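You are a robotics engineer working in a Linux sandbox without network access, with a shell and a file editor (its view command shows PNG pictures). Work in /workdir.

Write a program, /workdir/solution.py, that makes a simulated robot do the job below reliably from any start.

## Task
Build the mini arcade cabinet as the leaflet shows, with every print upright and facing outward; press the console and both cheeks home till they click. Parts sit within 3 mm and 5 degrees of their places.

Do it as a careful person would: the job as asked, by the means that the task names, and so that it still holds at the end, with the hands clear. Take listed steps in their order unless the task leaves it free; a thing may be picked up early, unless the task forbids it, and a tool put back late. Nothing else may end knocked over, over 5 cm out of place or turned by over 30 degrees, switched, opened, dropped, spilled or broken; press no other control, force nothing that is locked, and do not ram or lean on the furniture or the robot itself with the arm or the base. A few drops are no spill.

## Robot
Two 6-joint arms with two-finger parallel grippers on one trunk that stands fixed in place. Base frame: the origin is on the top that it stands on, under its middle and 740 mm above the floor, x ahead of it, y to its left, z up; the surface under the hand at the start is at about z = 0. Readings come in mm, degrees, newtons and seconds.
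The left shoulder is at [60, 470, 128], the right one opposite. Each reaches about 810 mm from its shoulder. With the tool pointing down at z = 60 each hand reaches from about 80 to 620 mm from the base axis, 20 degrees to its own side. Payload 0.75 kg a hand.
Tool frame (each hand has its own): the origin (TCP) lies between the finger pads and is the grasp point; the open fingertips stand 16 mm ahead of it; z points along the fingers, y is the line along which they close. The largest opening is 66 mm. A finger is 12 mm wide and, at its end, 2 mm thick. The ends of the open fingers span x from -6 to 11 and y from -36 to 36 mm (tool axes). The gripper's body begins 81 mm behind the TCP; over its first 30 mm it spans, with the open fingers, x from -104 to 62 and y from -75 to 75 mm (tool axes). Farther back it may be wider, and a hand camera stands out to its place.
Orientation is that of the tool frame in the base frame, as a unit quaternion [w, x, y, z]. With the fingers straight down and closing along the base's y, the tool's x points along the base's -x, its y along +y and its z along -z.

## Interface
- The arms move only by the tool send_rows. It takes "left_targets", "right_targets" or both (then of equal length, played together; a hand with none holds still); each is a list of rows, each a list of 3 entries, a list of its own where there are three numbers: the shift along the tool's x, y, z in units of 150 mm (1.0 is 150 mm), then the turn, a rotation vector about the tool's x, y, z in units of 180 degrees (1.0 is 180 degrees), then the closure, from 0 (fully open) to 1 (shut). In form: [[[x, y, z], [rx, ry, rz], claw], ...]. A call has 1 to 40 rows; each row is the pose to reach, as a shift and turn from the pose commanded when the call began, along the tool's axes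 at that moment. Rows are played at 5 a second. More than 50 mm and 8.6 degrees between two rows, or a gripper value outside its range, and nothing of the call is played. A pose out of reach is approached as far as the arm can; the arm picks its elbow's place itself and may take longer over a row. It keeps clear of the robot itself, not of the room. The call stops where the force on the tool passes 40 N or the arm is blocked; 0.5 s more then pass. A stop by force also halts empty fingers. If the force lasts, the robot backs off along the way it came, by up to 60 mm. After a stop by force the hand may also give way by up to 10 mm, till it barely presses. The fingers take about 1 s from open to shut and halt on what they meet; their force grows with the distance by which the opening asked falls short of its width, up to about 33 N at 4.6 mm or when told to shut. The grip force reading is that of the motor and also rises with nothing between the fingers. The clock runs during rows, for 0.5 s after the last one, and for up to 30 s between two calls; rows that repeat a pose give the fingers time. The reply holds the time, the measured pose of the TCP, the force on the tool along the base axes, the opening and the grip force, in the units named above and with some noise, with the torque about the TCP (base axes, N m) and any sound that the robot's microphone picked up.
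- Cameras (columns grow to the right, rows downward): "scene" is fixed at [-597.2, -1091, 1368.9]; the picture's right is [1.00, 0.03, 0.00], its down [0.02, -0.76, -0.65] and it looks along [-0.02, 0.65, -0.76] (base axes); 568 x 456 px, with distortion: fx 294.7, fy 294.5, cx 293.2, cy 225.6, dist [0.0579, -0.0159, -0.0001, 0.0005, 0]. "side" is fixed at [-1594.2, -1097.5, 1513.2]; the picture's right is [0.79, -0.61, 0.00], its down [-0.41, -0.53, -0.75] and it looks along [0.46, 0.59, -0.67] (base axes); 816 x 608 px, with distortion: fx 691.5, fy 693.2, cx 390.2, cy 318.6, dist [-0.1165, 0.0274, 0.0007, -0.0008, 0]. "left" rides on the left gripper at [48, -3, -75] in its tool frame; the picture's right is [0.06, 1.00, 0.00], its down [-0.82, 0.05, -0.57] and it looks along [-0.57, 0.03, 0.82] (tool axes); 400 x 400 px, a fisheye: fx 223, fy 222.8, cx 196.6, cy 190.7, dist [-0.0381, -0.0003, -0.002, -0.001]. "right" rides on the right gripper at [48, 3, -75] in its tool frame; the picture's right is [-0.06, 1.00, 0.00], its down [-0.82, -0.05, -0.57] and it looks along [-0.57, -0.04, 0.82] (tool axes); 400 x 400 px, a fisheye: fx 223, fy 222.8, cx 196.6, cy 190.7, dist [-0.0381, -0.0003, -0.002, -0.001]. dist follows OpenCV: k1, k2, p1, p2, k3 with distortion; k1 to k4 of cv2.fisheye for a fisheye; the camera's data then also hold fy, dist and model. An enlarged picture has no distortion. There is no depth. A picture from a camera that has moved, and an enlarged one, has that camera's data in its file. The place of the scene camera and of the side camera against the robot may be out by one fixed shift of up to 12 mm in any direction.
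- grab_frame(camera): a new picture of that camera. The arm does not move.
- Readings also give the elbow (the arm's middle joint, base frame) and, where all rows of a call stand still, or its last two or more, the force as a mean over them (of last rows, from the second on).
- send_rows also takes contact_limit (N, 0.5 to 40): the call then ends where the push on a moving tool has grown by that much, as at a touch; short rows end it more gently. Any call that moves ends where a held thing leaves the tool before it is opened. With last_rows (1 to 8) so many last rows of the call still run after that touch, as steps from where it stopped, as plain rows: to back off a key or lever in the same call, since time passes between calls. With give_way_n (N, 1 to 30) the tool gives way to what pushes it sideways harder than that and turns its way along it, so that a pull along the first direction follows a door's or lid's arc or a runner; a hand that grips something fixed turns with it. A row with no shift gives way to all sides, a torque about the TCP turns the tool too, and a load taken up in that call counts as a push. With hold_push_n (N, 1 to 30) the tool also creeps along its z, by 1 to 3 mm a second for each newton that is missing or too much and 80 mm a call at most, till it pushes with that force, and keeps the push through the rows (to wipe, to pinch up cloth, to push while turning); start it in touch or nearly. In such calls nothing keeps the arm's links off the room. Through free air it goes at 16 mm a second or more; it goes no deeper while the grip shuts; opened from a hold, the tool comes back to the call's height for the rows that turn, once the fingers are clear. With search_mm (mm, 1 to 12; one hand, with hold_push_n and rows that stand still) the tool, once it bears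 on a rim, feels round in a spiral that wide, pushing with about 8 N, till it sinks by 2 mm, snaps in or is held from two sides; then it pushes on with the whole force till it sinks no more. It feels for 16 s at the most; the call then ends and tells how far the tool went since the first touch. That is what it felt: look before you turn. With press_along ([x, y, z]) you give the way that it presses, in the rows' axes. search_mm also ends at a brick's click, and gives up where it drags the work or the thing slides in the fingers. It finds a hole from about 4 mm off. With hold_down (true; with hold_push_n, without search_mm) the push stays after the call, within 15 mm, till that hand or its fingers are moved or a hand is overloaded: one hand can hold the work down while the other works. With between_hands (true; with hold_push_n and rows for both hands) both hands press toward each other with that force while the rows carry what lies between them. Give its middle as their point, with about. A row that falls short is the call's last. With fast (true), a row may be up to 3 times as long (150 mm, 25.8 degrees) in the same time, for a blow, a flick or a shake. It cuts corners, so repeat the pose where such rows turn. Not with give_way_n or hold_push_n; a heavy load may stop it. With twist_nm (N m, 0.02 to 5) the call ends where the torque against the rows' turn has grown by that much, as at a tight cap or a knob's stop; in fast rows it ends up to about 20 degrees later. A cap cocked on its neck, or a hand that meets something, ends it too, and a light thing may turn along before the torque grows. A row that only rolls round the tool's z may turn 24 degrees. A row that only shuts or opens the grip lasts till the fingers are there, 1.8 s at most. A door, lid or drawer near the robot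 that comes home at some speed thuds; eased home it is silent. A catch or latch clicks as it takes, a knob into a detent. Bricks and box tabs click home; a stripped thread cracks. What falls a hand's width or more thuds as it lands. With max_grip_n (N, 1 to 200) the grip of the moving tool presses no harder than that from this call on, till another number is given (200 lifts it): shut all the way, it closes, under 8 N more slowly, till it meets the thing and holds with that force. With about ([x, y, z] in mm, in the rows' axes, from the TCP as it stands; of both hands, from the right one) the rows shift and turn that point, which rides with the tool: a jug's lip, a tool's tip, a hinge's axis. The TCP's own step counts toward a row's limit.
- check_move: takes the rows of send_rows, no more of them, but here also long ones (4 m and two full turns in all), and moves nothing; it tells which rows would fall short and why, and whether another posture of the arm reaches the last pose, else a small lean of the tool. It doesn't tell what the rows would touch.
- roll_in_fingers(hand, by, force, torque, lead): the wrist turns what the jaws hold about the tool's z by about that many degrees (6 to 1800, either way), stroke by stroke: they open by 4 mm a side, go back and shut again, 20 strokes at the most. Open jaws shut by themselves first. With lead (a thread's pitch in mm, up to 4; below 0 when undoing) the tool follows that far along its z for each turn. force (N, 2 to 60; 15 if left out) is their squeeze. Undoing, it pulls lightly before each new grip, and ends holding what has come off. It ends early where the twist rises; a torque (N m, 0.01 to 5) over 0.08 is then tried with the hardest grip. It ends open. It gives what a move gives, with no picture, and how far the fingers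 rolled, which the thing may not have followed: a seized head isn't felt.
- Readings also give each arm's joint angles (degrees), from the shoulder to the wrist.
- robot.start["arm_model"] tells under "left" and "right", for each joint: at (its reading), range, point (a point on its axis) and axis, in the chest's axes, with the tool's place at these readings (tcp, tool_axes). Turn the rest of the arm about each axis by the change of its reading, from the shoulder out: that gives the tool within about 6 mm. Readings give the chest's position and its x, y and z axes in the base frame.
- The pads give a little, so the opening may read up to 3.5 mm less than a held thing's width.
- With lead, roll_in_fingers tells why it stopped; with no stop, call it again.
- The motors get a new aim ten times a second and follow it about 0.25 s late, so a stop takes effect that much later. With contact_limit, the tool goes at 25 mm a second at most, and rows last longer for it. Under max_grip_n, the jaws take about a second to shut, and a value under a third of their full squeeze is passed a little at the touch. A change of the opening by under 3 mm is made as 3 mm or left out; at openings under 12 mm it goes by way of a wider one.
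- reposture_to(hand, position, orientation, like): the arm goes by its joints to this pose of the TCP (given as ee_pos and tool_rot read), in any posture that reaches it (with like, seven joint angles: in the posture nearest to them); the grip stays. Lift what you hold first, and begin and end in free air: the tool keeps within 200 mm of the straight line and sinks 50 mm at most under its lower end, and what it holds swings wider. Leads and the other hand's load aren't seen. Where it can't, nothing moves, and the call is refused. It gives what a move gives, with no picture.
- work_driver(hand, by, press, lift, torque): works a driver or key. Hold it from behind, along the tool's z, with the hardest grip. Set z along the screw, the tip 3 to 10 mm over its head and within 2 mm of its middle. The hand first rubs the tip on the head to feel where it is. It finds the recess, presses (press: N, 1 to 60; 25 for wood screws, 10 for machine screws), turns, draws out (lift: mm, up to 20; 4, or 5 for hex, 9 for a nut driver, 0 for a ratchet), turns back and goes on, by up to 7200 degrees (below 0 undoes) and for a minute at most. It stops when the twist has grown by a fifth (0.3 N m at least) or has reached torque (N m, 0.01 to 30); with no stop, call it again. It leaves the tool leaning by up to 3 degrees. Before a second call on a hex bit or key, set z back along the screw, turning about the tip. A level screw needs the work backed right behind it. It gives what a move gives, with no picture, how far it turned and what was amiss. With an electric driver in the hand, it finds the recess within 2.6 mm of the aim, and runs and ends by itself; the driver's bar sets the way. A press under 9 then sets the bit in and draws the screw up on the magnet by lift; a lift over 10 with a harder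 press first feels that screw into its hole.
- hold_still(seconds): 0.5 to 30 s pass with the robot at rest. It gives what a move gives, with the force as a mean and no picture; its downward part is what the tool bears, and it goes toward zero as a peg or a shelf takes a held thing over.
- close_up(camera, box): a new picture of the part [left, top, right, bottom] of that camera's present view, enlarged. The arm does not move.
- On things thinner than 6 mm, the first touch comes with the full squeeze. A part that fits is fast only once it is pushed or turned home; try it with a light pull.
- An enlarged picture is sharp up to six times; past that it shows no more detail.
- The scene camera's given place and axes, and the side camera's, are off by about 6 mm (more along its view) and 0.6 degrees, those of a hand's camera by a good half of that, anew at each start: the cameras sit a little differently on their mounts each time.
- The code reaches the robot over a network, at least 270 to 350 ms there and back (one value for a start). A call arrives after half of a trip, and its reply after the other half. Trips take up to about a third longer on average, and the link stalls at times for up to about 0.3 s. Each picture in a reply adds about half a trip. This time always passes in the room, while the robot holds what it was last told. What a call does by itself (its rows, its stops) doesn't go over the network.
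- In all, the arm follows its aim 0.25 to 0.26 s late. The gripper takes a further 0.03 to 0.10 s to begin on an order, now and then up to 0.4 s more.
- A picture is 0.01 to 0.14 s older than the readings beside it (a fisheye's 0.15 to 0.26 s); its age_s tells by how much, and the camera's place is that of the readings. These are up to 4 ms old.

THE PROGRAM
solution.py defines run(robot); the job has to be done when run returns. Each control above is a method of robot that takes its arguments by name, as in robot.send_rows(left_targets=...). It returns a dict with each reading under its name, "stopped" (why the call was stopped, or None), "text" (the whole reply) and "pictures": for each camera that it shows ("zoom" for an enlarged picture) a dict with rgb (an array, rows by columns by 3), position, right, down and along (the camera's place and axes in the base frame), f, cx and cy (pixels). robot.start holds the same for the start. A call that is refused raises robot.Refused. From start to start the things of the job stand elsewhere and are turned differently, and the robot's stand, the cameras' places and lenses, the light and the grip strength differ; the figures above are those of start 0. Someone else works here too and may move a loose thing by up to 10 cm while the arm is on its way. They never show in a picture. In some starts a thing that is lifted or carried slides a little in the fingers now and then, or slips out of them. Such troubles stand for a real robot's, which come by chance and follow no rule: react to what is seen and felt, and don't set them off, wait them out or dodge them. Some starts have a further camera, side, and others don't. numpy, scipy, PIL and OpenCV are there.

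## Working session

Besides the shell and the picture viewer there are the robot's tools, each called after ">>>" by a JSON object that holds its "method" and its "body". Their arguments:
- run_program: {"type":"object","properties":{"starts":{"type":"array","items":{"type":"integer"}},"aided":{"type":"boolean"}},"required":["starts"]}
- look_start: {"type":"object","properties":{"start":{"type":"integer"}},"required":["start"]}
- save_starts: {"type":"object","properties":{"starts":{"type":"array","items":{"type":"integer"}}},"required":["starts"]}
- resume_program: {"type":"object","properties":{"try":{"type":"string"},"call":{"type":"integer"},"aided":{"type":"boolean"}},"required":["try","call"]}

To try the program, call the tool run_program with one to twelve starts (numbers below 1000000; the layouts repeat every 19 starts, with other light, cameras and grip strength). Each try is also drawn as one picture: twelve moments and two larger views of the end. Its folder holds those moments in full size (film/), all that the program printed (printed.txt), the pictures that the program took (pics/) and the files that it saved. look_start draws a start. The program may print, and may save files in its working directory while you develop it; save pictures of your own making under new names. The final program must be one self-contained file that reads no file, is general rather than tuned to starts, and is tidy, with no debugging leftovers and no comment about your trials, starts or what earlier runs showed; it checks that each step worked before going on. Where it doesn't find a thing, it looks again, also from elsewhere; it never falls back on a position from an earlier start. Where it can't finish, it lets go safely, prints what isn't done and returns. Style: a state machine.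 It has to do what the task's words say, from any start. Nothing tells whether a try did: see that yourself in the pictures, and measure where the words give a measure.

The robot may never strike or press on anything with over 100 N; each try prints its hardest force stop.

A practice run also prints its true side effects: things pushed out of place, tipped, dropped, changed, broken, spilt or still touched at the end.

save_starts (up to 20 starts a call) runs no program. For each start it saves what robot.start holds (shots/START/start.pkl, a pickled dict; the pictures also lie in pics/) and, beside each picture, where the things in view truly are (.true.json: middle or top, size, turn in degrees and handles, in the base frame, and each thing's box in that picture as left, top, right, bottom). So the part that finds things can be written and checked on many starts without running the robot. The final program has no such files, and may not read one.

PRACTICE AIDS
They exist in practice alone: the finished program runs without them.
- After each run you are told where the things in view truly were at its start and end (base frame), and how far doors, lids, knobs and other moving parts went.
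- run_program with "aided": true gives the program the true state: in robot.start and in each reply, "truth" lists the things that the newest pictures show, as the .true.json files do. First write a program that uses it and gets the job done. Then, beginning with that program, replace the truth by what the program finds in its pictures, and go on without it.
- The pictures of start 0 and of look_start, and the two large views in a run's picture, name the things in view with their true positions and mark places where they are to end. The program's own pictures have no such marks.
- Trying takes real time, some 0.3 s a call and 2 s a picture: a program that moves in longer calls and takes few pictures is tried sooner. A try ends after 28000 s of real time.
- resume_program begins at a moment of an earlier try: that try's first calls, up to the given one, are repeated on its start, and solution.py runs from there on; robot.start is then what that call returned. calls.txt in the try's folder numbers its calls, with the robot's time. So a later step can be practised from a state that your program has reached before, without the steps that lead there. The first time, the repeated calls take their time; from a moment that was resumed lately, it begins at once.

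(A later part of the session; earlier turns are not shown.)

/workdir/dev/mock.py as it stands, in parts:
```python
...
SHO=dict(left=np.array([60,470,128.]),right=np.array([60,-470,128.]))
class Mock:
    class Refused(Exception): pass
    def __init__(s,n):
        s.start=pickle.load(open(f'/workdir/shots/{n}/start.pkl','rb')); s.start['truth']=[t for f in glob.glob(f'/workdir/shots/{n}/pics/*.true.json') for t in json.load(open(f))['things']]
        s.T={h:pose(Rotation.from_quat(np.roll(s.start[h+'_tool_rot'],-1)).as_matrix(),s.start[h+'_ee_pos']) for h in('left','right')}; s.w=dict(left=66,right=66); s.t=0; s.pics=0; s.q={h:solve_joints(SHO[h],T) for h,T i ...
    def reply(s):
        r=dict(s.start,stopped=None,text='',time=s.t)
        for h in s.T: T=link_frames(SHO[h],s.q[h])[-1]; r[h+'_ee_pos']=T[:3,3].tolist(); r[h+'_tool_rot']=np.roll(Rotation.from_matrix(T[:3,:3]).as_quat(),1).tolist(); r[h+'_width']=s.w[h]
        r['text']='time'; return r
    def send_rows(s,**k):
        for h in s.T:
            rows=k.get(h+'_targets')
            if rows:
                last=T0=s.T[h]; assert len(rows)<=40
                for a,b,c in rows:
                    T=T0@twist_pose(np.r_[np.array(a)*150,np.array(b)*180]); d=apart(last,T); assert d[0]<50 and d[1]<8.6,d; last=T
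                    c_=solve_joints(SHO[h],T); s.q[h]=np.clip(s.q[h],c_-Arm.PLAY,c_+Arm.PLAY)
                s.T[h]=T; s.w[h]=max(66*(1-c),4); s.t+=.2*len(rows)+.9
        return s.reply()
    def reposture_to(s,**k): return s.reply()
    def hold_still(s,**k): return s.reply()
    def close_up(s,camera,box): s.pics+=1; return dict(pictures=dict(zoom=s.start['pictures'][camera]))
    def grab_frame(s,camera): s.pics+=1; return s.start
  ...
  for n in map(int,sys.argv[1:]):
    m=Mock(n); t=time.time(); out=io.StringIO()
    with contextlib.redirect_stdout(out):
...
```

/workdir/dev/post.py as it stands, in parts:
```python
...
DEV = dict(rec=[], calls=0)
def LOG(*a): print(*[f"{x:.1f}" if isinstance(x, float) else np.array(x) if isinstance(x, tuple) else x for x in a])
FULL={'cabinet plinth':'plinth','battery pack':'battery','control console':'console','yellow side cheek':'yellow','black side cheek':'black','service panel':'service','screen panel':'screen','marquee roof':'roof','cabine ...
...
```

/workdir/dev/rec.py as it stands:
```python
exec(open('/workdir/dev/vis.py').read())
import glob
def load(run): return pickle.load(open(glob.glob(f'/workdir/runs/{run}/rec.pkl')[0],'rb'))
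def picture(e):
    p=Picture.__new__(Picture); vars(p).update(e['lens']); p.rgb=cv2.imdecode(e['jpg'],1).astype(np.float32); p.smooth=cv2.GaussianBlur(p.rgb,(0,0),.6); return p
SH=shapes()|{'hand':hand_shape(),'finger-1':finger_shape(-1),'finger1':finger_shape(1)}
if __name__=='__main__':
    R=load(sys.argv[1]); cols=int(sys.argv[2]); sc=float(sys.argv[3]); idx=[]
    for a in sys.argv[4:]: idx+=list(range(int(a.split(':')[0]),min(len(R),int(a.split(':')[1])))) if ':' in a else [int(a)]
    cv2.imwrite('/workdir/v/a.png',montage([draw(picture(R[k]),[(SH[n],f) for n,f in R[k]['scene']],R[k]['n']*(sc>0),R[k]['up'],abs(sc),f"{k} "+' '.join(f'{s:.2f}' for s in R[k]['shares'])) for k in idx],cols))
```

>>> {"method": "run_program", "body": {"starts": [5,15,16], "aided": true}}

```text
start 5: the program ran to its end; ended at 553 s after 359 calls; force stops 2, the hardest at 40 N; side effects: mc screen is still touched; picture: runs/009_start5/film.png
truly, at the start (base frame, mm): cabinet plinth middle [236.0, 5.0, 15.0], turned 18.0 degrees; battery pack middle [204.0, -260.0, 22.0], turned -90.0 degrees; service panel middle [172.0, 200.0, 74.0], turned -90.0 degrees; screen panel middle [128.0, 200.0, 49.0], turned -90.0 degrees; marquee roof middle [134.0, -260.0, 17.0], turned -90.0 degrees; control console middle [272.0, -260.0, 37.0], turned -90.0 degrees; yellow side cheek middle [243.0, 240.0, 80.0], turned -90.0 degrees; black side cheek middle [243.0, 160.0, 80.0], turned -90.0 degrees; mini cabinet leaflet middle [537.0, -47.0, 133.0], turned -82.0 degrees; panel rack middle [200.0, 200.0, 10.0], turned -90.0 degrees; yellow t-shirt middle [349.0, 467.0, 32.0], its own corners (two of the hem, then the upper outer ends) [[344.0, 546.0, 1.0],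 [353.0, 474.0, 1.0], [251.0, 418.0, 1.0], [426.0, 522.0, 1.0]], the middle of its top edge [327.0, 383.0, 5.0], 20% lying open; cabinet parts tray middle [200.0, -260.0, 6.0], turned -90.0 degrees; yellow filament spool middle [630.0, 501.0, 90.0], turned -105.0 degrees; black filament spool middle [630.0, 505.0, 30.0], turned -65.0 degrees
truly, at the end (base frame, mm): cabinet plinth middle [197.0, 1.0, 20.0], turned -76.0 degrees; battery pack middle [221.0, 5.0, 42.0], turned -76.0 degrees; service panel middle [238.0, 4.0, 94.0], turned -76.0 degrees; screen panel middle [208.0, -6.0, 184.0], turned -77.0 degrees; marquee roof middle [134.0, -260.0, 17.0], turned -90.0 degrees; control console middle [178.0, -7.0, 57.0], turned -76.0 degrees; yellow side cheek middle [186.0, 37.0, 94.0], turned -76.0 degrees; black side cheek middle [207.0, -47.0, 86.0], turned -76.0 degrees; cabinet parts tray middle [200.0, -260.0, 6.0], turned -90.0 degrees; panel rack middle [197.0, 206.0, 10.0], turned -90.0 degrees; mini cabinet leaflet middle [537.0, -47.0, 133.0], turned -82.0 degrees
  0.9] [-0.3 -0.2  0.1] [-0.0 -1.3  0.2 -0.4 -0.7  0.0]
  pic 73 yellow:0.95(0.4,0.1) black:0.85(0.4,0.2) screen:0.65(6.1,2.4)
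off [-3.3  3.9  4.3  1.2  1.3  1.5]
   settle [-3.0 -4.1 -0.3] [-1.5  0.9 -1.5] [-0.0 -1.3  0.2 -0.4 -0.7  0.0]
   settle [-0.0  1.7  2.4] [-0.0  0.1 -0.1] [ 0.1 -1.7  0.4 -0.5 -0.6  0.2]
   settle [0.1 0.5 1.5] [ 0.2  0.2 -0.1] [ 0.1 -1.6 -0.1 -0.6 -0.1  0.2]
   settle [ 0.7 -1.6  0.5] [-0.1 -0.2 -0.3] [-0.0 -1.3 -0.5 -0.3 -0.2  0.3]
   settle [-0.4  0.8 -3.8] [ 0.4  0.0 -0.1] [-0.0 -1.4  0.3 -0.4 -0.6  0.1]
   settle [-0.7  1.3  3.5] [ 0.1 -0.1 -0.2] [-0.0 -1.5 -0.1 -0.3 -0.1  0.1]
   settle [ 0.4 -1.8 -0.9] [-0.3 -0.2 -0.3] [-0.1 -1.5  0.2 -0.3 -0.7  0.3]
   settle [-0.6  1.5  1.1] [ 0.3  0.0 -0.3] [-0.0 -1.4 -0.0 -0.4 -0.2  0.2]
  lower [ 1.0  0.1 -1.8 -0.0 -0.0  0.4] [  4.0 -12.0   5.1] 0
  lower [ 0.4 -0.2 -2.8 -0.1  0.1  0.1] [  3.1 -11.7   2.3] 1.0
  lower [-0.2 -0.2 -3.6 -0.1 -0.2 -0.1] [  4.5 -13.6   4.9] 2.2
  lower [ 1.2 -0.1 -4.2 -0.0 -0.5 -0.1] [ 1.7 -3.7  2.3] 3.5
  lower [-1.0 -0.6 -4.3 -0.1 -0.1 -0.1] [ 1.4 -4.6  2.2] 5.5
  lower [-0.8 -0.2 -6.1 -0.1  0.2  0.0] [-3.7 10.2 -4.9] 5.7
  pic 74 yellow:0.93(0.3,0.1) black:0.83(0.9,0.3) screen:0.64(1.1,0.3)
off [-1.0  0.2 -6.7 -0.3  0.2  0.1] [-4.7  2.5 -4.4  1.0  0.9  1.1]
  slide [  3.1   1.0 -10.3   0.2  -2.7   0.1] [ 1.4 -3.0 17.2]
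  slide [  0.9   2.1 -29.5   0.2  -1.0   0.0] [-3.7 11.3 21.3]
   !! 552.5 ['stopped in row 4 (left hand): the force on the tool passed its limit at 40 N (the readings are from after the stop); the commanded pose is now the measured one']
ine 1125, in main
    for n in list(j.plans)[1:]: j.fit(n)
                                ~~~~~^^^
  File "solution.py", line 1108, in fit
    arm.slide(s.goal(name, max(plan.entry + off()[2] - 25, 5)) @ inverse(part.local), 5); LOG("  slide", off(), arm.force)
    ~~~~~~~~~^^^^^^^^^^^^^^^^^^^^^^^^^^^^^^^^^^^^^^^^^^^^^^^^^^^^^^^^^^^^^^^^^^^^^^^^^^^
  File "solution.py", line 816, in slide
    self.move(*[self.joints_for(between(start, tool, share)) for share in shares], stride=stride)
    ~~~~~~~~~^^^^^^^^^^^^^^^^^^^^^^^^^^^^^^^^^^^^^^^^^^^^^^^^^^^^^^^^^^^^^^^^^^^^^^^^^^^^^^^^^^^^
  File "solution.py", line 785, in move
    raise Trouble(f"the {self.name} arm was stopped: {stopped}")
<run_path>.Trouble: the left arm was stopped: stopped in row 4 (left hand): the force on the tool passed its limit at 40 N (the readings are from after the stop); the commanded pose is now the measured one

cpu 15.882431402

start 15: the program ran to its end; ended at 515 s after 334 calls; force stops 1, the hardest at 40 N; side effects: mc screen is still touched; mc back does not stay where it was left; mc right does not stay where it was left; picture: runs/009_start15/film.png
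truly, at the start (base frame, mm): cabinet plinth middle [174.0, 9.0, 15.0], turned -40.0 degrees; battery pack middle [204.0, -210.0, 22.0], turned -90.0 degrees; service panel middle [172.0, 250.0, 74.0], turned -90.0 degrees; screen panel middle [128.0, 250.0, 49.0], turned -90.0 degrees; marquee roof middle [134.0, -210.0, 17.0], turned -90.0 degrees; control console middle [272.0, -210.0, 37.0], turned -90.0 degrees; yellow side cheek middle [243.0, 290.0, 80.0], turned -90.0 degrees; black side cheek middle [243.0, 210.0, 80.0], turned -90.0 degrees; mini cabinet leaflet middle [549.0, 15.0, 133.0], turned -102.0 degrees; cabinet parts tray middle [200.0, -210.0, 6.0], turned -90.0 degrees; yellow t-shirt middle [349.0, 517.0, 32.0], its own corners (two of the hem, then the upper outer ends) [[345.0, 596.0, 1.0], [353.0, 524.0, 1.0], [251.0, 468.0, 1.0], [426.0, 572.0, 1.0]], the middle of its top edge [327.0, 433.0, 5.0], 20% lying open; panel rack middle [200.0, 250.0, 10.0], turned -90.0 degrees; yellow filament spool middle [630.0, 551.0, 90.0], turned -105.0 degrees
truly, at the end (base frame, mm): cabinet plinth middle [198.0, 9.0, 17.0], turned -76.0 degrees; battery pack middle [221.0, 17.0, 40.0], turned -76.0 degrees; service panel middle [236.0, 22.0, 92.0], turned -76.0 degrees; screen panel middle [207.0, 17.0, 184.0], turned -72.0 degrees; marquee roof middle [133.0, -212.0, 17.0], turned -90.0 degrees; control console middle [178.0, 6.0, 54.0], turned -76.0 degrees; yellow side cheek middle [185.0, 54.0, 86.0], turned -76.0 degrees; black side cheek middle [205.0, -30.0, 90.0], turned -76.0 degrees; cabinet parts tray middle [199.0, -212.0, 6.0], turned -90.0 degrees; panel rack middle [198.0, 253.0, 10.0], turned -90.0 degrees; mini cabinet leaflet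 middle [549.0, 15.0, 133.0], turned -102.0 degrees
 yellow:0.97(0.4,0.2) black:0.87(0.7,0.3) screen:0.57(1.5,1.3)
off [ 0.5  0.6  7.6 -0.1  0.2  0.3]
   settle [-0.6  0.3 -3.6] [-0.2 -0.1 -0.3] [-0.2 -1.3 -0.7  0.1  0.2 -0.2]
   settle [-0.3 -0.8 -0.7] [-0.3 -0.1 -0.2] [-0.2 -1.5 -0.1  0.0 -0.4 -0.2]
   settle [-0.4 -0.1  0.5] [-0.1 -0.2 -0.2] [-0.3 -1.5 -0.1  0.2 -0.5 -0.2]
   settle [-0.5  0.7  0.4] [ 0.2 -0.1 -0.1] [-0.4 -1.4 -0.3  0.1 -0.1 -0.3]
   settle [-0.6 -0.1 -0.3] [ 0.2  0.0 -0.1] [-0.4 -1.3 -0.5  0.0 -0.0 -0.3]
   settle [ 1.2 -2.0 -0.6] [-0.2 -0.1  0.1] [-0.4 -0.9 -0.9  0.1 -0.1 -0.4]
   settle [ 0.8  0.2 -2.1] [ 0.3 -0.0  0.0] [-0.3 -0.5 -1.2  0.1  0.1 -0.3]
   settle [ 0.4  2.2 -2.2] [0.7 0.1 0.1] [-0.2 -0.2 -1.2  0.1  0.5 -0.3]
  lower [ 1.7  0.1 -0.3 -0.0 -0.1  0.1] [  3.8 -12.5   7.5] 0
  lower [ 1.5  0.0 -0.3 -0.0 -0.4  0.0] [  4.3 -13.4   6.7] 2.0
  lower [-1.4 -0.4 -0.6 -0.1  0.0  0.1] [-0.3  1.7  0.5] 3.7
  lower [-1.4 -0.5 -2.9 -0.1  0.3  0.1] [-3.3 10.5 -1.3] 3.4
  lower [-0.1 -0.1 -3.0 -0.1  0.2  0.0] [ 0.4 -0.8  7.5] 5.3
  lower [ 0.6 -0.2 -3.4 -0.1  0.0  0.1] [-0.3 -2.9  5.9] 6.9
  lower [ 3.2  0.1 -4.6 -0.0 -0.8 -0.0] [ 2.5 -9.5 12.6] 7.7
  pic 72 yellow:0.95(0.2,0.2) black:0.87(0.6,0.2) screen:0.59(2.7,2.8)
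off [ 0.9 -0.8 -3.4  0.0  1.9 -0.0] [-2.3 -5.3 -2.6 -2.3  2.6 -2.0]
  slide [  5.2  -0.9 -13.9   0.1  -2.0  -0.2] [  3.0 -11.8  18.9]
  slide [  9.1  -0.9 -26.6   0.2  -2.7  -0.1] [  3.5 -14.1  31.4]
   !! 514.4 ['stopped in row 3 (left hand): the force on the tool passed its limit at 40 N (the readings are from after the stop); the commanded pose is now the measured one']
ine 1125, in main
    for n in list(j.plans)[1:]: j.fit(n)
                                ~~~~~^^^
  File "solution.py", line 1108, in fit
    arm.slide(s.goal(name, max(plan.entry + off()[2] - 25, 5)) @ inverse(part.local), 5); LOG("  slide", off(), arm.force)
    ~~~~~~~~~^^^^^^^^^^^^^^^^^^^^^^^^^^^^^^^^^^^^^^^^^^^^^^^^^^^^^^^^^^^^^^^^^^^^^^^^^^^
  File "solution.py", line 816, in slide
    self.move(*[self.joints_for(between(start, tool, share)) for share in shares], stride=stride)
    ~~~~~~~~~^^^^^^^^^^^^^^^^^^^^^^^^^^^^^^^^^^^^^^^^^^^^^^^^^^^^^^^^^^^^^^^^^^^^^^^^^^^^^^^^^^^^
  File "solution.py", line 785, in move
    raise Trouble(f"the {self.name} arm was stopped: {stopped}")
<run_path>.Trouble: the left arm was stopped: stopped in row 3 (left hand): the force on the tool passed its limit at 40 N (the readings are from after the stop); the commanded pose is now the measured one

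cpu 16.037449415

start 16: the program ran to its end; ended at 288 s after 177 calls; force stops 1, the hardest at 40 N; side effects: none; picture: runs/009_start16/film.png
truly, at the start (base frame, mm): cabinet plinth middle [200.0, -36.0, 15.0], turned 2.0 degrees; battery pack middle [204.0, -260.0, 22.0], turned -90.0 degrees; service panel middle [162.0, 175.0, 74.0], turned -84.0 degrees; screen panel middle [119.0, 171.0, 49.0], turned -84.0 degrees; marquee roof middle [134.0, -260.0, 17.0], turned -90.0 degrees; control console middle [272.0, -260.0, 37.0], turned -90.0 degrees; yellow side cheek middle [229.0, 222.0, 80.0], turned -84.0 degrees; black side cheek middle [237.0, 143.0, 80.0], turned -84.0 degrees; mini cabinet leaflet middle [492.0, -76.0, 133.0], turned -86.0 degrees; panel rack middle [190.0, 178.0, 10.0], turned -84.0 degrees; cabinet parts tray middle [200.0, -260.0, 6.0], turned -90.0 degrees; yellow t-shirt middle [349.0, 467.0, 32.0], its own corners (two of the hem, then the upper outer ends) [[345.0, 546.0, 1.0], [353.0, 474.0, 1.0], [251.0, 418.0, 1.0], [426.0, 522.0, 1.0]], the middle of its top edge [327.0, 383.0, 5.0], 20% lying open
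truly, at the end (base frame, mm): cabinet plinth middle [196.0, -17.0, 15.0], turned -76.0 degrees; battery pack middle [220.0, -11.0, 37.0], turned -76.0 degrees; service panel middle [162.0, 175.0, 74.0], turned -84.0 degrees; screen panel middle [118.0, 171.0, 49.0], turned -84.0 degrees; marquee roof middle [133.0, -262.0, 17.0], turned -90.0 degrees; control console middle [177.0, -22.0, 52.0], turned -76.0 degrees; yellow side cheek middle [184.0, 24.0, 85.0], turned -76.0 degrees; black side cheek middle [237.0, 143.0, 80.0], turned -84.0 degrees; mini cabinet leaflet middle [492.0, -76.0, 133.0], turned -86.0 degrees; panel rack middle [190.0, 178.0, 10.0], turned -84.0 degrees; cabinet parts tray middle [199.0, -262.0, 6.0], turned -90.0 degrees
2.0,1.1)
off [-0.7 -0.6 18.7  0.2  0.4  0.0] [ 1.5  0.0  1.4  0.2 -0.6  0.1]
  pic 40 yellow:0.81(1.2,0.4) plinth:0.85(1.3,0.3)
off [-0.7 -0.6 18.6  0.2  0.6  0.1] [ 0.8 -0.1  1.9  0.2 -0.3  0.1]
   settle [  0.8  -0.5 -10.6] [-0.6  0.1 -0.1] [-0.1 -0.8 -0.3  0.2 -0.4  0.2]
   settle [ 0.1 -0.2  2.7] [-0.5  0.2 -0.1] [-0.1 -1.2 -0.0  0.1 -0.6  0.2]
  pic 41 plinth:0.64(0.5,0.6) yellow:0.94(0.9,0.5)
off [-0.2 -0.2  5.3  0.3  0.4  0.1]
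   settle [ 0.3 -0.2 -1.3] [-0.5  0.2 -0.1] [-0.1 -1.2 -0.0  0.1 -0.6  0.2]
  lower [ 1.3 -0.2  2.1  0.3 -0.1 -0.4] [  3.5 -10.3   1.0] 0
  lower [ 0.5 -0.2 -1.3  0.2 -0.0 -0.4] [ 1.9 -8.4  2.6] 0
  lower [ 0.7 -0.3 -3.5  0.2 -0.0 -0.3] [ 3.2 -9.8  1.8] 0
  lower [ 0.5 -0.2 -6.0  0.2 -0.0 -0.2] [ 2.6 -9.1  2.0] 0
  pic 42 plinth:0.61(0.3,0.4) yellow:0.96(0.6,0.5)
off [ 0.4  0.1 -6.1  0.2  0.0 -0.4] [ 0.7  0.1  1.8  0.1 -0.3 -0.1]
  press 0 [ 0.7  0.1  1.8  0.1 -0.2 -0.5] [ 4.0 -9.2  3.3]
  press 1 [ 0.8  0.1  1.7  0.1 -0.3 -0.5] [ 2.1 -6.5  6.1]
  press 2 [ 1.6  0.2  1.6  0.2 -0.7 -0.5] [ 2.2 -7.4  9.5]
  press 3 [ 2.5  0.4  1.5  0.2 -0.9 -0.5] [ 1.6 -5.7 11.8]
  press 4 [ 4.0  0.3  1.2  0.2 -1.4 -0.4] [ 2.4 -5.1 14.3]
  press 5 [ 4.2  0.5  1.3  0.3 -1.6 -0.4] [ 1.9 -4.6 15.1]
   !! 272.4 ['heard: snap']
  press 6 [ 4.5  0.8  0.5  0.2 -1.8 -0.4] [ 1.0 -2.6 17.4]
  press 7 [ 5.0  1.0  0.5  0.3 -2.1 -0.5] [-0.4  0.5 19.6]
  press 8 [ 5.6  1.1  0.4  0.4 -2.3 -0.5] [ 0.2  2.6 22.6]
  press 9 [ 6.3  1.0  0.4  0.3 -2.7 -0.5] [ 0.7  0.2 26.6]
  press 10 [ 7.0  1.0  0.4  0.3 -2.9 -0.4] [-0.7  3.3 30.7]
  press 11 [ 7.2  1.0  0.4  0.3 -3.0 -0.5] [-0.2  2.3 33.4]
  pic 43 plinth:0.62(0.7,0.3) yellow:0.94(4.2,1.5)
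seated [ 2.5  1.9  1.6  1.2 -1.8 -0.5] [-2.6  1.3  3.1  1.2  0.8  0.0]
  pic 44 plinth:0.64(0.3,0.4) yellow:0.96(1.0,0.9)
  pic 45 yellow:0.81(1.6,1.3) plinth:0.92(0.8,0.3)
placed yellow [ 2.1  1.7  1.2  0.8 -1.0 -1.2]
Traceback (most recent call last):
  File "solution.py", line 1153, in run
    try: main(robot)
         ~~~~^^^^^^^
  File "solution.py", line 1125, in main
    for n in list(j.plans)[1:]: j.fit(n)
                                ~~~~~^^^
  File "solution.py", line 1078, in fit
    arm, g = s.choose(name, s.goal(name, 0)); eye = b.other(arm)
             ~~~~~~~~^^^^^^^^^^^^^^^^^^^^^^^
  File "solution.py", line 1027, in choose
    best = max(options, key=lambda o: o[0]); LOG("choose", name, best[2].name, best[:2], best[4:6], best[6][0], best[6][3])
ValueError: max() iterable argument is empty

cpu 10.164203625
```

```bash
cd /workdir && sed -i 's/for x in a\])$/for x in a], file=LOGFILE, flush=True)\nLOGFILE = open("log.txt", "w")/' dev/post.py && sed -i 's/^class Mock:/class Mock:/; s/out=io.StringIO()/out=LOGFILE=io.StringIO()/' dev/mock.py; awk '/choose plinth/,/placed yellow/' runs/009_start5/printed.txt | grep -v "way \|view " | cut -c1-130 | awk '!/settle/ || NR<22'
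```

```text
choose plinth left [27.7 20.8] [0 0] [-68.2  40.3  73.8  -2.1  65.4 -89.3] [-70.6  41.9  66.6  -2.1  71.1   2.8]
  pic 11 plinth:0.89(0.9,0.4)
   settle [-0.7 -0.1 -0.9] [-0.1  0.1  0.1] [-0.0 -0.7 -0.4 -0.1 -0.1 -0.1]
  pic 12 plinth:0.87(0.8,0.4)
   settle [ 0.1  0.0 -2.8] [-0.2  0.1  0.1] [ 0.0 -0.9 -0.4 -0.1 -0.2 -0.1]
   settle [1.1 0.3 0.7] [ 0.1 -0.0  0.1] [ 0.1 -0.8 -0.5  0.1  0.1 -0.2]
   settle [ 0.3 -0.3  1.1] [-0.1 -0.0 -0.3] [ 0.1 -0.9 -0.5  0.0 -0.0  0.1]
gripped plinth 21.3 30.2 [-0.0  0.1  1.0  0.1 -0.0 -0.2]
  pic 13 plinth:0.88(0.6,0.3)
lifted plinth 21.3 [-0.5 -0.2  0.6  0.3  0.1 -0.2]
  pic 14 plinth:0.88(0.0,0.1)
carried [-0.5 -0.1  0.6  0.4  0.1 -0.2]
   settle [ -1.3  -0.4 -15.9] [-0.2  0.3  0.1] [-0.1 -1.4 -0.6 -0.1 -0.2 -0.0]
   settle [-1.0  1.4 -1.2] [ 0.3  0.4 -0.0] [ 0.0 -1.3 -0.5 -0.4  0.0  0.0]
  pic 15 plinth:0.92(0.4,0.2)
choose battery right [24.7  7.9] [180   0] [ 56.1   6.3 124.9  -1.3  49.9 -35.5] [ 71.9  45.3  57.4  -1.3  78.3 -33.9]
  pic 16 battery:0.81(1.9,1.4)
   settle [0.5 1.1 1.6] [ 0.2 -0.4 -0.0] [ 0.4 -0.6 -0.2 -0.3 -0.2  0.5]
   settle [1.0 0.8 1.9] [ 0.2 -0.2  0.1] [ 0.2 -0.6 -0.5 -0.0 -0.1  0.2]
   settle [ 0.2 -0.1 -1.3] [-0.4  0.3  0.1] [ 0.1 -0.1 -0.6  0.0  0.0  0.3]
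  pic 17 battery:0.80(0.5,0.3)
gripped battery 14.8 29.8 [-0.2  0.3  1.6  0.2  0.3  0.6]
  pic 18 battery:0.46(1.6,0.6)
lifted battery 14.8 [-1.5  0.0  0.9  0.2  0.7  0.5]
  pic 19 plinth:0.77(0.9,0.3) battery:0.74(2.2,0.8)
off [-1.0 -0.2 18.0 -0.3 -0.0 -0.2] [-1.4 -0.1  0.8 -0.1  0.8  0.4]
  pic 20 battery:0.73(0.5,0.5) plinth:0.86(1.1,0.4)
off [-1.6  0.3 18.3 -0.2  0.2 -0.3] [-1.3  0.0  1.3  0.0  0.9  0.4]
  pic 21 plinth:0.76(0.5,0.2) battery:0.72(1.6,0.9)
off [ 0.0 -0.0  6.9 -0.4  0.2 -0.0]
  lower [-0.4  0.3  1.4 -0.0  0.3  0.3] [3.6 8.8 0.7] 0.5
  lower [-0.3  0.2  1.0 -0.0  0.3 -0.4] [0.5 3.8 0.0] 2.1
  lower [-0.4  0.2  0.6 -0.0  0.3 -0.4] [1.1 3.8 1.9] 3.7
  lower [ 0.7 -0.6 -1.0 -0.2 -0.0 -0.4] [-2.2 -6.7 -0.2] 4.1
  lower [ 0.5 -0.1 -3.6 -0.3 -0.1 -0.2] [-0.8 -2.4  2.3] 3.5
  lower [ 0.0 -0.2 -3.8 -0.2 -0.0 -0.1] [1.3 2.9 2.3] 5.3
  lower [-0.0 -0.1 -6.3 -0.2  0.1 -0.1] [0.7 4.0 3.1] 4.8
  pic 22 plinth:0.76(1.2,0.4) battery:0.61(0.4,0.1)
off [-0.1  0.0 -6.5 -0.2  0.1 -0.1] [-1.3 -0.0  1.1 -0.2  0.8  0.5]
  press 0 [-0.3  0.1  0.6 -0.2  0.3 -0.1] [ 1.2  4.2 10.8]
  press 1 [-0.3  0.2  0.5 -0.0  0.4 -0.1] [ 0.8  3.5 11.5]
  press 2 [-0.5  0.3  0.3  0.1  0.5 -0.1] [-0.9  0.9 15.0]
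  press 3 [-0.7  0.4  0.3  0.2  0.7  0.0] [-0.1 -2.2 16.7]
  pic 23 plinth:0.75(0.8,0.3) battery:0.61(0.3,0.5)
seated [-0.6  0.4  0.3  0.3  0.5  0.1] [-1.4  0.0  1.1 -0.1  0.6  0.5]
  pic 24 plinth:0.77(0.5,0.2) battery:0.70(0.2,0.6)
  pic 25 battery:0.97(0.3,0.7) plinth:0.86(0.3,0.2)
placed battery [-0.6  0.4  0.3  0.3  0.2  0.1]
choose console right [14.8 -1.8] [180   0] [ 45.4  12.5 115.4  -1.4  53.2 -46.4] [ 76.3  40.2  64.0  -1.3  77.0 -29.6]
  pic 26 console:0.85(2.2,0.3)
  pic 27 console:0.89(0.3,0.1)
gripped console 43.3 29.9 [ 0.3 -0.2 -0.1  0.0 -0.1 -0.2]
  pic 28 console:0.86(0.4,0.2)
lifted console 43.3 [ 0.2  0.1 -0.4  0.1 -0.0 -0.3]
  pic 29 plinth:0.79(1.3,0.3) console:0.82(0.3,0.4)
off [ 0.2  0.4 19.2  0.2  0.1 -0.0] [ 0.2  0.2 -0.3  0.3 -0.1 -0.3]
  pic 30 console:0.70(1.5,1.0) plinth:0.80(0.4,0.4)
off [ 0.4  0.5 19.1  0.3  0.1 -0.1] [ 0.5  0.3 -0.1  0.5 -0.1 -0.4]
  pic 31 plinth:0.77(1.0,0.3) console:0.75(0.9,0.3)
off [ 0.2  0.0  8.8 -0.0 -0.1 -0.0]
  lower [-0.2 -0.1  3.7 -0.1  0.0 -0.1] [ 0.4 -0.4  0.2] 2.0
  lower [ 0.4  0.5  3.8 -0.0 -0.1 -0.4] [0.5 0.2 1.6] 4.1
  lower [-0.1  1.2  0.6  0.0  0.2 -0.4] [0.7 4.8 2.1] 2.9
  lower [-0.7  0.5 -1.2  0.0  0.2 -0.2] [-1.4 -4.1  0.1] 3.1
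  lower [ 0.2 -0.2 -2.8 -0.0 -0.1 -0.1] [ 0.4 -5.1  1.5] 3.5
  lower [ 0.6  0.2 -3.8  0.1 -0.0 -0.2] [2.1 6.2 0.2] 4.5
  lower [ 0.3  0.1 -5.4  0.0 -0.2 -0.2] [-0.9 -5.6  1.5] 4.9
  pic 32 plinth:0.79(0.6,0.1) console:0.77(1.2,0.2)
off [-0.1  0.2 -5.5  0.0 -0.1 -0.1] [ 0.3  0.4 -0.2  0.4 -0.1 -0.3]
  press 0 [-0.6  0.2  2.6  0.0 -0.1 -0.1] [-0.2 -4.8  3.1]
  press 1 [-0.7  0.3  1.9  0.0 -0.1 -0.1] [ 0.1 -3.8  8.1]
  press 2 [-0.6  0.5  1.7  0.2 -0.1 -0.1] [-1.6 -5.1 16.0]
  press 3 [-0.7  0.6  1.6  0.3 -0.1 -0.1] [-0.5 -5.9 19.0]
  press 4 [-0.8  0.4  1.6  0.2  0.0 -0.1] [-1.3 -7.2 20.5]
  press 5 [-1.0  0.5  1.5  0.3  0.3 -0.1] [-2.1 -9.6 23.6]
   !! 213.2 ['heard: snap']
  press 6 [-1.4  0.9  0.3  0.4  0.3 -0.2] [ -2.9 -11.4  26.8]
  press 7 [-1.5  0.9  0.3  0.5  0.6 -0.2] [ -2.1 -13.0  30.6]
  press 8 [-1.8  1.0  0.1  0.7  0.9 -0.3] [ -2.6 -12.0  32.2]
  press 9 [-2.4  1.1 -0.9  0.8  1.1 -0.3] [ -3.4 -14.4  34.5]
  press 10 [-2.6  1.2 -1.2  0.9  1.2 -0.4] [ -3.8 -17.8  35.3]
   !! 219.4 ['stopped in row 2 (right hand): the force on the tool passed its limit at 40 N (the readings are from after the stop)
  press 11 [-3.5  1.1 -1.9  0.9  1.3 -0.2] [ 0.0 -0.6 -2.1]
  pic 33 plinth:0.78(0.9,0.4) console:0.81(3.7,1.4)
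seated [-1.4  1.0  1.3  0.5  0.3 -0.1] [ 1.5  0.4  3.0 -0.1 -1.0 -0.2]
  pic 34 plinth:0.80(0.2,0.3) console:0.87(0.9,0.3)
  pic 35 console:0.94(0.7,0.6) plinth:0.82(0.8,0.4)
placed console [-0.2  0.2  0.6  0.2  0.1 -0.1]
choose yellow left [27.7 42.9] [90  0] [-48.5   2.9 105.1  -2.3  71.7 -51.9] [-71.2  27.9  65.7  -2.3  85.8 -87.9]
  pic 36 yellow:0.86(0.7,0.3)
  pic 37 yellow:0.82(1.1,0.5)
gripped yellow 9.3 30.3 [ 1.1 -0.3  1.8 -0.1 -0.2 -0.3]
  pic 38 yellow:0.83(0.6,0.2)
lifted yellow 9.3 [ 0.8 -0.5  2.2 -0.1 -0.3 -0.1]
  pic 39 plinth:0.73(1.1,0.2) yellow:0.90(2.3,0.8)
off [ 1.1  0.7 18.3  0.5  0.2 -0.1] [ 0.7 -0.0  2.5  0.3 -0.3 -0.1]
  pic 40 yellow:0.90(3.1,1.4) plinth:0.87(2.1,0.4)
off [-0.4  0.0 18.2  0.3  1.2 -0.4] [-2.2 -0.4  2.9  0.2  1.0 -0.5]
  pic 41 plinth:0.62(0.4,0.4) yellow:0.93(0.7,0.6)
off [ 0.3  0.1  7.1 -0.2 -0.0  0.4]
  lower [ 0.8  0.4  3.9 -0.0 -0.4  0.2] [ 0.8 -1.1  1.6] 1.8
  lower [ 0.3 -0.2  2.7 -0.0 -0.2  0.2] [-0.4  2.9  0.0] 2.5
  lower [-0.3 -0.6  0.3 -0.1  0.1  0.2] [-3.5  5.9 -2.2] 2.1
  lower [ 0.5 -0.3  0.2  0.0 -0.0 -0.0] [ 0.5 -2.9  1.3] 4.0
  lower [ 0.6 -0.1 -1.7 -0.1 -0.0  0.1] [ 1.0 -2.9  3.9] 4.1
  lower [ 1.1  0.7 -5.2 -0.1 -0.2  0.4] [ 1.3 -4.1  2.9] 2.7
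  pic 42 plinth:0.59(0.2,0.1) yellow:0.97(0.9,0.5)
off [ 1.1  0.6 -5.9 -0.1 -0.1  0.2] [-2.2 -0.4  2.1  0.1  1.2 -0.6]
  press 0 [ 1.1  0.5  1.0 -0.0 -0.3  0.0] [ 1.5 -4.9  2.6]
  press 1 [ 1.6  0.5  0.8 -0.1 -0.4 -0.1] [ 2.5 -5.1  9.8]
  press 2 [ 2.5  0.7  0.8  0.0 -0.7 -0.1] [ 3.0 -4.6 12.0]
  press 3 [ 3.6  0.5  0.7 -0.0 -1.2 -0.1] [ 1.3 -3.3 14.0]
  press 4 [ 4.9  0.9  0.6  0.1 -1.5 -0.1] [ 1.7 -3.0 17.1]
   !! 291.6 ['heard: snap']
  press 5 [ 4.3  0.5 -0.5  0.1 -1.8 -0.2] [ 0.1  0.1 18.8]
  press 6 [ 4.7  0.4 -0.5  0.1 -1.9 -0.3] [ 0.3  1.5 22.7]
  press 7 [ 5.2  0.3 -0.5  0.1 -2.1 -0.3] [ 0.3  1.8 25.3]
  press 8 [ 5.7  0.5 -0.6  0.2 -2.3 -0.3] [-0.3  5.0 29.3]
  press 9 [ 6.3  0.5 -0.5  0.2 -2.6 -0.3] [-1.3  6.2 34.3]
  press 10 [ 7.2  0.6 -1.5  0.1 -2.9 -0.4] [-1.5  5.3 35.6]
  press 11 [ 7.6  0.6 -3.6  0.2 -3.0 -0.4] [-2.4 10.0 35.5]
  pic 43 plinth:0.58(0.2,0.2) yellow:0.96(5.6,1.5)
seated [ 2.2  1.4  0.5  0.8 -1.4 -0.0] [-5.4  0.5  6.3  0.7  2.5 -0.3]
  pic 44 plinth:0.60(0.4,0.3) yellow:0.97(1.3,1.1)
  pic 45 yellow:0.96(2.0,0.8) plinth:0.89(0.7,0.4)
placed yellow [ 0.3  0.2  0.2  0.2 -0.2 -0.1]
```

```bash
cd /workdir && export OMP_NUM_THREADS=1; python dev/rec.py 009_start5 4 1 10 12 13 18 19 21 22 28 29 31 32 34
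```

```text
(no output)
```

View /workdir/v/a.png

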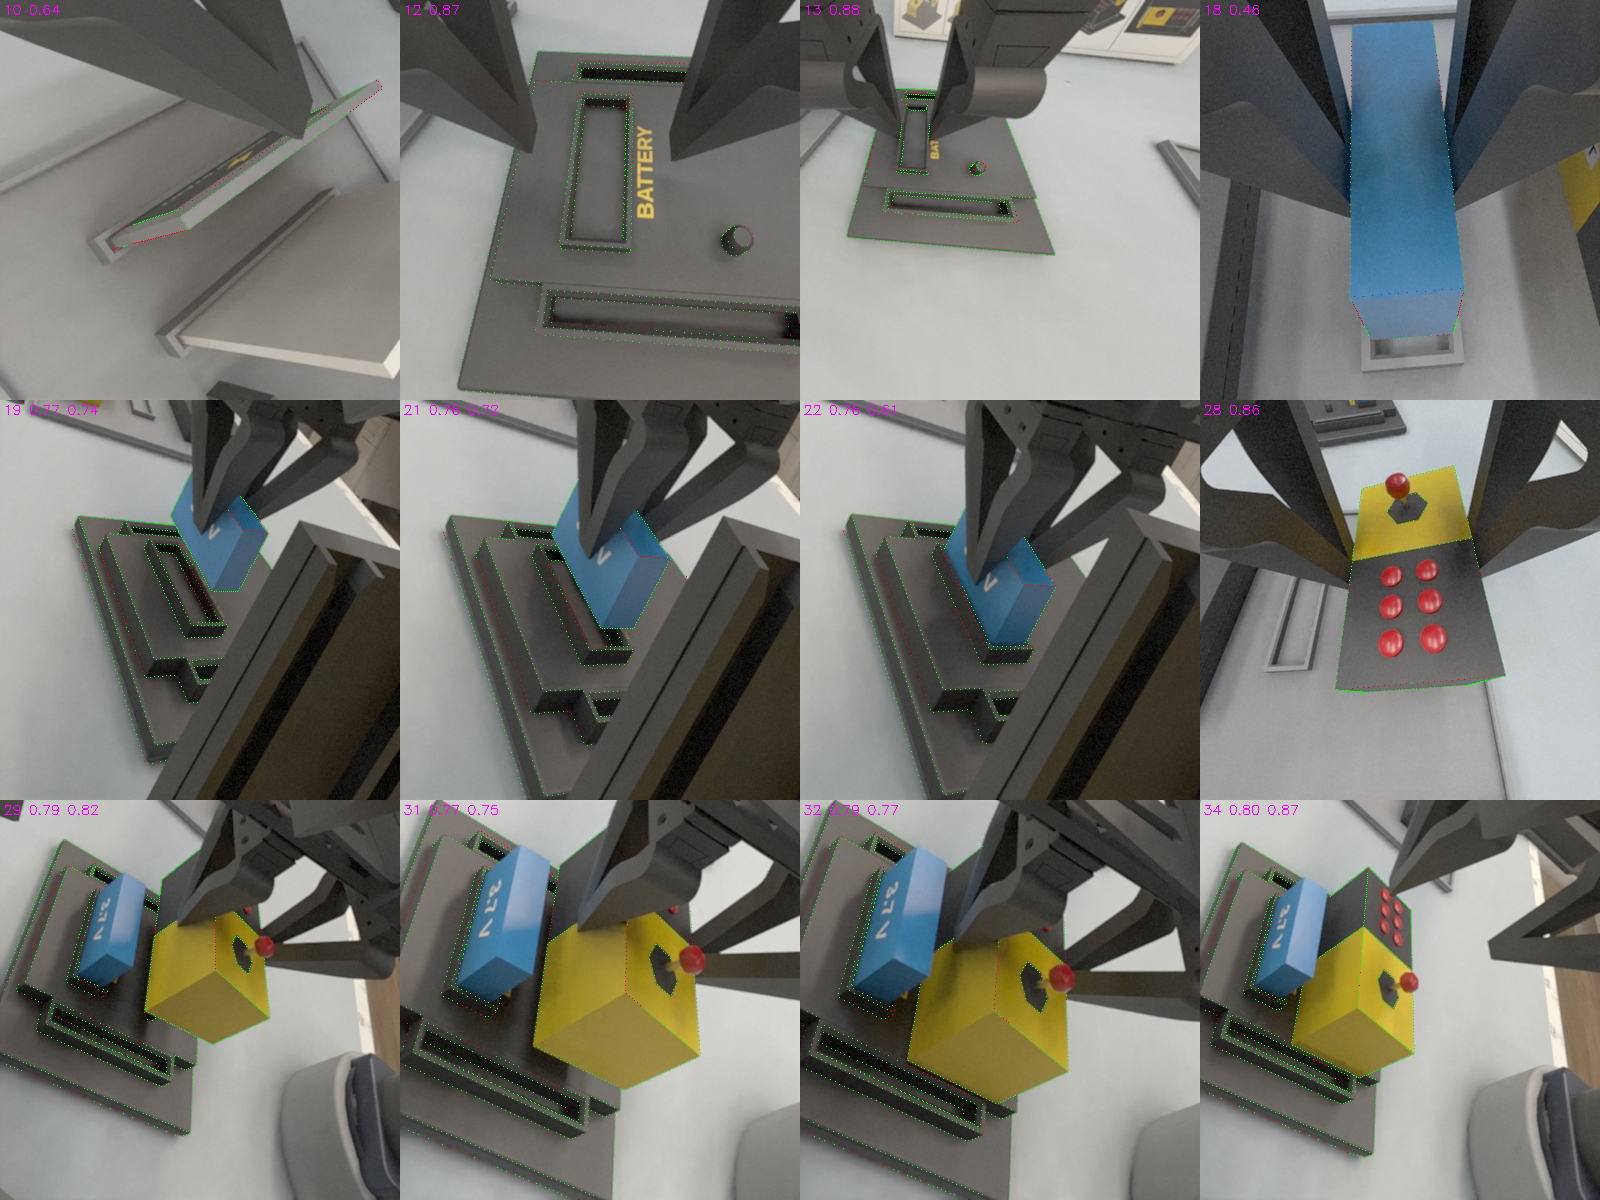

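```bash
cd /workdir && awk '/placed yellow/,/choose screen/' runs/009_start5/printed.txt | grep -v "way \|view \|settle" | cut -c1-130; grep "placed\|snap\|gripped" runs/009_start15/printed.txt;  export OMP_NUM_THREADS=1; python dev/rec.py 009_start5 4 1 37 39 40 49 52 57 59 60 61 65 69 73
```

```text
placed yellow [ 0.3  0.2  0.2  0.2 -0.2 -0.1]
choose black left [25.3 46.1] [90  0] [-56.8  14.4  91.5  -2.2  73.3 -59.7] [-71.9  49.6  30.1  -2.4  99.8 -88.7]
  pic 46 black:0.80(1.6,0.8)
  pic 47 black:0.86(0.9,0.1)
gripped black 9.3 29.7 [ 0.1  0.7  0.8  0.2 -0.2 -0.1]
  pic 48 black:0.85(0.6,0.1)
lifted black 9.3 [ 0.5  1.0  0.6  0.2 -0.1 -0.0]
  pic 49 plinth:0.58(3.0,0.9) black:0.83(0.4,0.4)
off [-0.8  0.6 12.6  0.1  0.6 -0.2] [ 0.6  1.3  1.0  0.5 -0.1 -0.0]
  pic 50 black:0.84(0.3,0.2) plinth:0.86(1.1,0.7)
off [-1.2  0.4 12.4  0.1  0.6 -0.1] [ 0.6  1.3  1.2  0.6 -0.1 -0.0]
  pic 51 plinth:0.62(1.0,0.3) black:0.83(1.0,0.2)
off [ 0.6 -0.4 11.7 -0.1 -0.2  0.1]
  lower [ 0.7  0.2  7.1 -0.0 -0.2 -0.2] [-5.0 14.0 -3.8] 2.6
  lower [ 0.4 -0.2  2.9 -0.1  0.1 -0.2] [-3.9 10.7 -2.6] 0.4
  lower [ 0.6 -0.3 -0.9 -0.1  0.1 -0.2] [  4.8 -17.1   4.2] 0
  lower [-0.4  0.1 -5.7 -0.1  0.1 -0.3] [  5.9 -17.5   2.3] 0
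  pic 52 plinth:0.60(0.8,0.3) black:0.87(1.3,0.6)
off [ 0.2  0.4 -5.8  0.1 -0.2 -0.4] [ 1.0  1.5  1.5  0.8 -0.4 -0.1]
  press 0 [ 0.5  0.5  2.1  0.1 -0.3 -0.1] [  5.0 -16.5   3.3]
  press 1 [ 0.8  0.5  2.4  0.0 -0.7 -0.2] [  4.0 -13.8   2.8]
  press 2 [ 0.7  0.8  2.4  0.0 -0.7 -0.2] [  3.0 -10.4   5.8]
  press 3 [ 1.4  1.0  2.3  0.1 -1.1 -0.2] [  4.2 -11.7   8.6]
  press 4 [ 2.2  0.9  2.2  0.0 -1.5 -0.2] [  4.5 -10.7   9.3]
  press 5 [ 2.4  0.7  2.0  0.0 -1.7 -0.2] [  4.3 -10.0  10.6]
  press 6 [ 3.1  0.7  2.0 -0.0 -2.0 -0.2] [-0.1 -3.2  9.5]
  press 7 [ 4.6  0.8  2.1 -0.0 -2.3 -0.1] [ 2.5 -7.7 13.4]
  press 8 [ 5.7  1.1  2.0  0.1 -2.5 -0.1] [ 2.1 -6.0 15.6]
   !! 375.1 ['heard: snap']
  press 9 [ 6.6 -0.4  1.2 -0.0 -3.1 -0.4] [ 2.3 -6.7 17.2]
  press 10 [ 7.0 -0.2  1.1  0.1 -3.2 -0.4] [ 0.2 -3.8 18.2]
  press 11 [ 7.7 -0.4  1.1  0.1 -3.6 -0.4] [ 0.5 -2.0 20.3]
  pic 53 plinth:0.56(0.5,0.2) black:0.88(5.9,2.7)
seated [ 1.6  1.6  1.5  0.7 -0.8 -0.9] [-4.0  3.3  2.2  1.4  2.1 -0.7]
  pic 54 plinth:0.57(2.2,0.9) black:0.91(0.8,0.3)
  pic 55 black:0.86(1.7,0.6) plinth:0.83(0.7,0.9)
placed black [ 1.1  1.0  1.2  0.6 -0.6 -0.4]
choose service left [23.9 14.6] [  0 -12] [-63.2  -5.3 116.1  -8.6  57.9  26.7] [-67.8  34.0  32.0  -3.7 101.2   5.2]
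  pic 56 service:0.90(1.7,1.1)
  pic 57 service:0.76(0.9,0.3)
gripped service 2.9 30.1 [-0.4 -0.9  0.2 -0.3  0.1 -0.1]
  pic 58 service:0.53(1.5,0.7)
lifted service 2.9 [-1.0 -0.2  0.8 -0.0  0.6  0.1]
  pic 59 yellow:0.73(1.7,1.1) black:0.62(1.8,0.9) service:0.59(0.6,0.8)
off [ 0.3 -0.7 16.1 -0.3 -0.3 -0.3] [-0.8 -0.2  0.9 -0.0 -0.2  0.1]
  pic 60 service:0.72(0.5,0.2) yellow:0.77(0.8,0.1) black:0.85(1.6,0.7)
off [ 0.4 -1.0 16.2 -0.3 -0.4 -0.4] [-1.0 -0.3  0.9 -0.0 -0.2 -0.0]
  pic 61 yellow:0.91(0.3,0.2) black:0.79(0.8,0.3) service:0.61(3.6,1.5)
off [ 0.7 -2.7  7.1 -0.0  0.1 -1.6]
  lower [ 0.1 -0.3  0.1  0.1  0.1  0.0] [ 3.5 -6.2  5.6] 0
  lower [-0.2 -0.2 -1.0 -0.0  0.1  0.0] [ 4.8 -9.4  3.9] 0.9
  lower [-0.3  0.0 -1.1  0.1 -0.0  0.0] [  4.7 -13.9   7.5] 2.8
  lower [ 1.7  0.2 -1.9  0.1 -0.6  0.1] [ 4.7 -9.1 10.8] 4.0
  lower [ 1.7  0.1 -2.0  0.2 -0.7 -0.0] [ 3.6 -9.3 10.0] 5.9
  lower [ 0.4 -0.2 -2.1  0.1 -0.4 -0.0] [-4.4  8.6 -2.9] 7.8
  lower [ 0.6  0.0 -2.2  0.2 -0.4  0.3] [ 2.2 -5.1 14.3] 9.7
  pic 62 yellow:0.92(0.5,0.2) black:0.77(0.3,0.1) service:0.48(3.3,1.6)
off [ 0.9  1.9 -0.6  0.5 -0.9  1.1] [-0.2 -1.8  0.5 -0.1 -0.4 -0.7]
  pic 63 yellow:0.90(0.3,0.1) black:0.78(0.4,0.1) service:0.57(2.4,0.9)
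off [ 1.4 -0.7  7.6 -0.1 -0.5 -0.1]
  lower [ 0.8  0.4  4.0  0.0 -0.2  0.1] [-0.2 -2.0  0.8] 2.5
  lower [ 1.3  0.5  1.4  0.0 -0.2  0.1] [ 4.3 -9.4  6.5] 1.9
  lower [ 2.6  0.2 -1.4  0.0 -0.7  0.1] [  4.5 -13.1   8.9] 1.2
  lower [-0.8 -1.0 -4.3 -0.2  0.1  0.1] [-2.7  6.4 -4.1] 0.2
  lower [-0.3 -1.0 -9.7 -0.2  0.4 -0.1] [  4.0 -12.7   6.3] 0
  pic 64 yellow:0.90(0.3,0.0) black:0.78(0.5,0.1) service:0.61(1.1,0.5)
off [ 0.5 -0.7 -9.3  0.1  0.2 -0.3] [ 0.7 -1.8  0.2  0.2 -0.8 -0.8]
  slide [  0.6  -0.4 -33.4   0.1   0.1  -0.3] [  3.5 -12.1   5.6]
  slide [  0.4  -0.4 -56.4   0.2  -0.4  -0.1] [ 2.8 -8.9  4.6]
  slide [  0.4  -0.9 -83.5   0.0  -0.2  -0.1] [ 0.5 -3.7  5.5]
  slide [   0.4   -1.2 -106.0    0.1   -0.3   -0.1] [-0.8 -2.0  4.5]
  slide [   0.2   -1.6 -129.3   -0.2   -0.2   -0.1] [-2.1 -0.1  4.3]
  press 0 [ 0.1 -1.8  7.5 -0.2  0.0 -0.2] [-1.7 -0.9  3.6]
  press 1 [ 0.3 -1.8  4.2 -0.2 -0.1 -0.2] [-1.6 -1.0  3.9]
  press 2 [ 0.4 -1.5  1.8 -0.1 -0.2 -0.2] [-2.1 -0.8  4.0]
  press 3 [ 0.6 -1.7 -0.5 -0.2 -0.1 -0.2] [-1.8 -2.9 10.4]
  pic 65 yellow:0.96(0.2,0.2) black:0.80(0.3,0.2) service:0.90(0.6,0.4)
seated [ 0.7 -1.9  0.3 -0.6 -0.3 -0.2] [ 0.7 -1.8  0.9 -0.2 -0.9 -0.8]
  pic 66 yellow:0.93(0.3,0.3) black:0.79(0.7,0.2) service:0.87(0.2,0.1)
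  pic 67 service:0.93(2.3,0.6) yellow:0.88(0.9,0.4) black:0.88(1.3,0.6)
placed service [ 1.3  0.3  0.6  0.1 -0.4 -0.3]
choose screen left [20.7  5.2] [ 0 -6] [-74.5  -0.2 120.5  -4.1  53.4  13.6] [-71.9  35.2  38.7  -2.5  99.3   1.3]
gripped plinth 21.5 32.3 [-1.6  0.4 -0.8  0.1  0.2 -0.1]
gripped battery 14.8 32.4 [-0.7  0.2  1.0  0.1 -0.0  0.3]
placed battery [-0.2  0.1  0.5 -0.1  0.1  0.1]
gripped console 43.3 31.7 [-0.2  0.5  1.3 -0.1 -0.1  0.0]
   !! 196.7 ['heard: snap']
placed console [ 0.3  0.1  0.6  0.0 -0.1 -0.1]
gripped yellow 9.2 31.7 [-0.9 -0.3  0.5  0.0  0.3 -0.4]
   !! 272.8 ['heard: snap']
placed yellow [ 0.3  0.2  0.3  0.2 -0.0 -0.0]
gripped black 9.2 32.9 [-0.4 -0.1 -0.4 -0.2  0.0 -0.0]
   !! 349.0 ['heard: snap']
placed black [ 0.4  0.8  0.9  0.3 -0.3 -0.3]
gripped service 3.0 31.6 [-0.3 -1.4  0.3 -0.0  0.1  0.0]
placed service [ 1.4  0.7  0.6  0.2 -0.3 -0.4]
gripped screen 3.0 32.5 [ 1.7  0.2  0.5 -0.0 -0.4  0.4]
```

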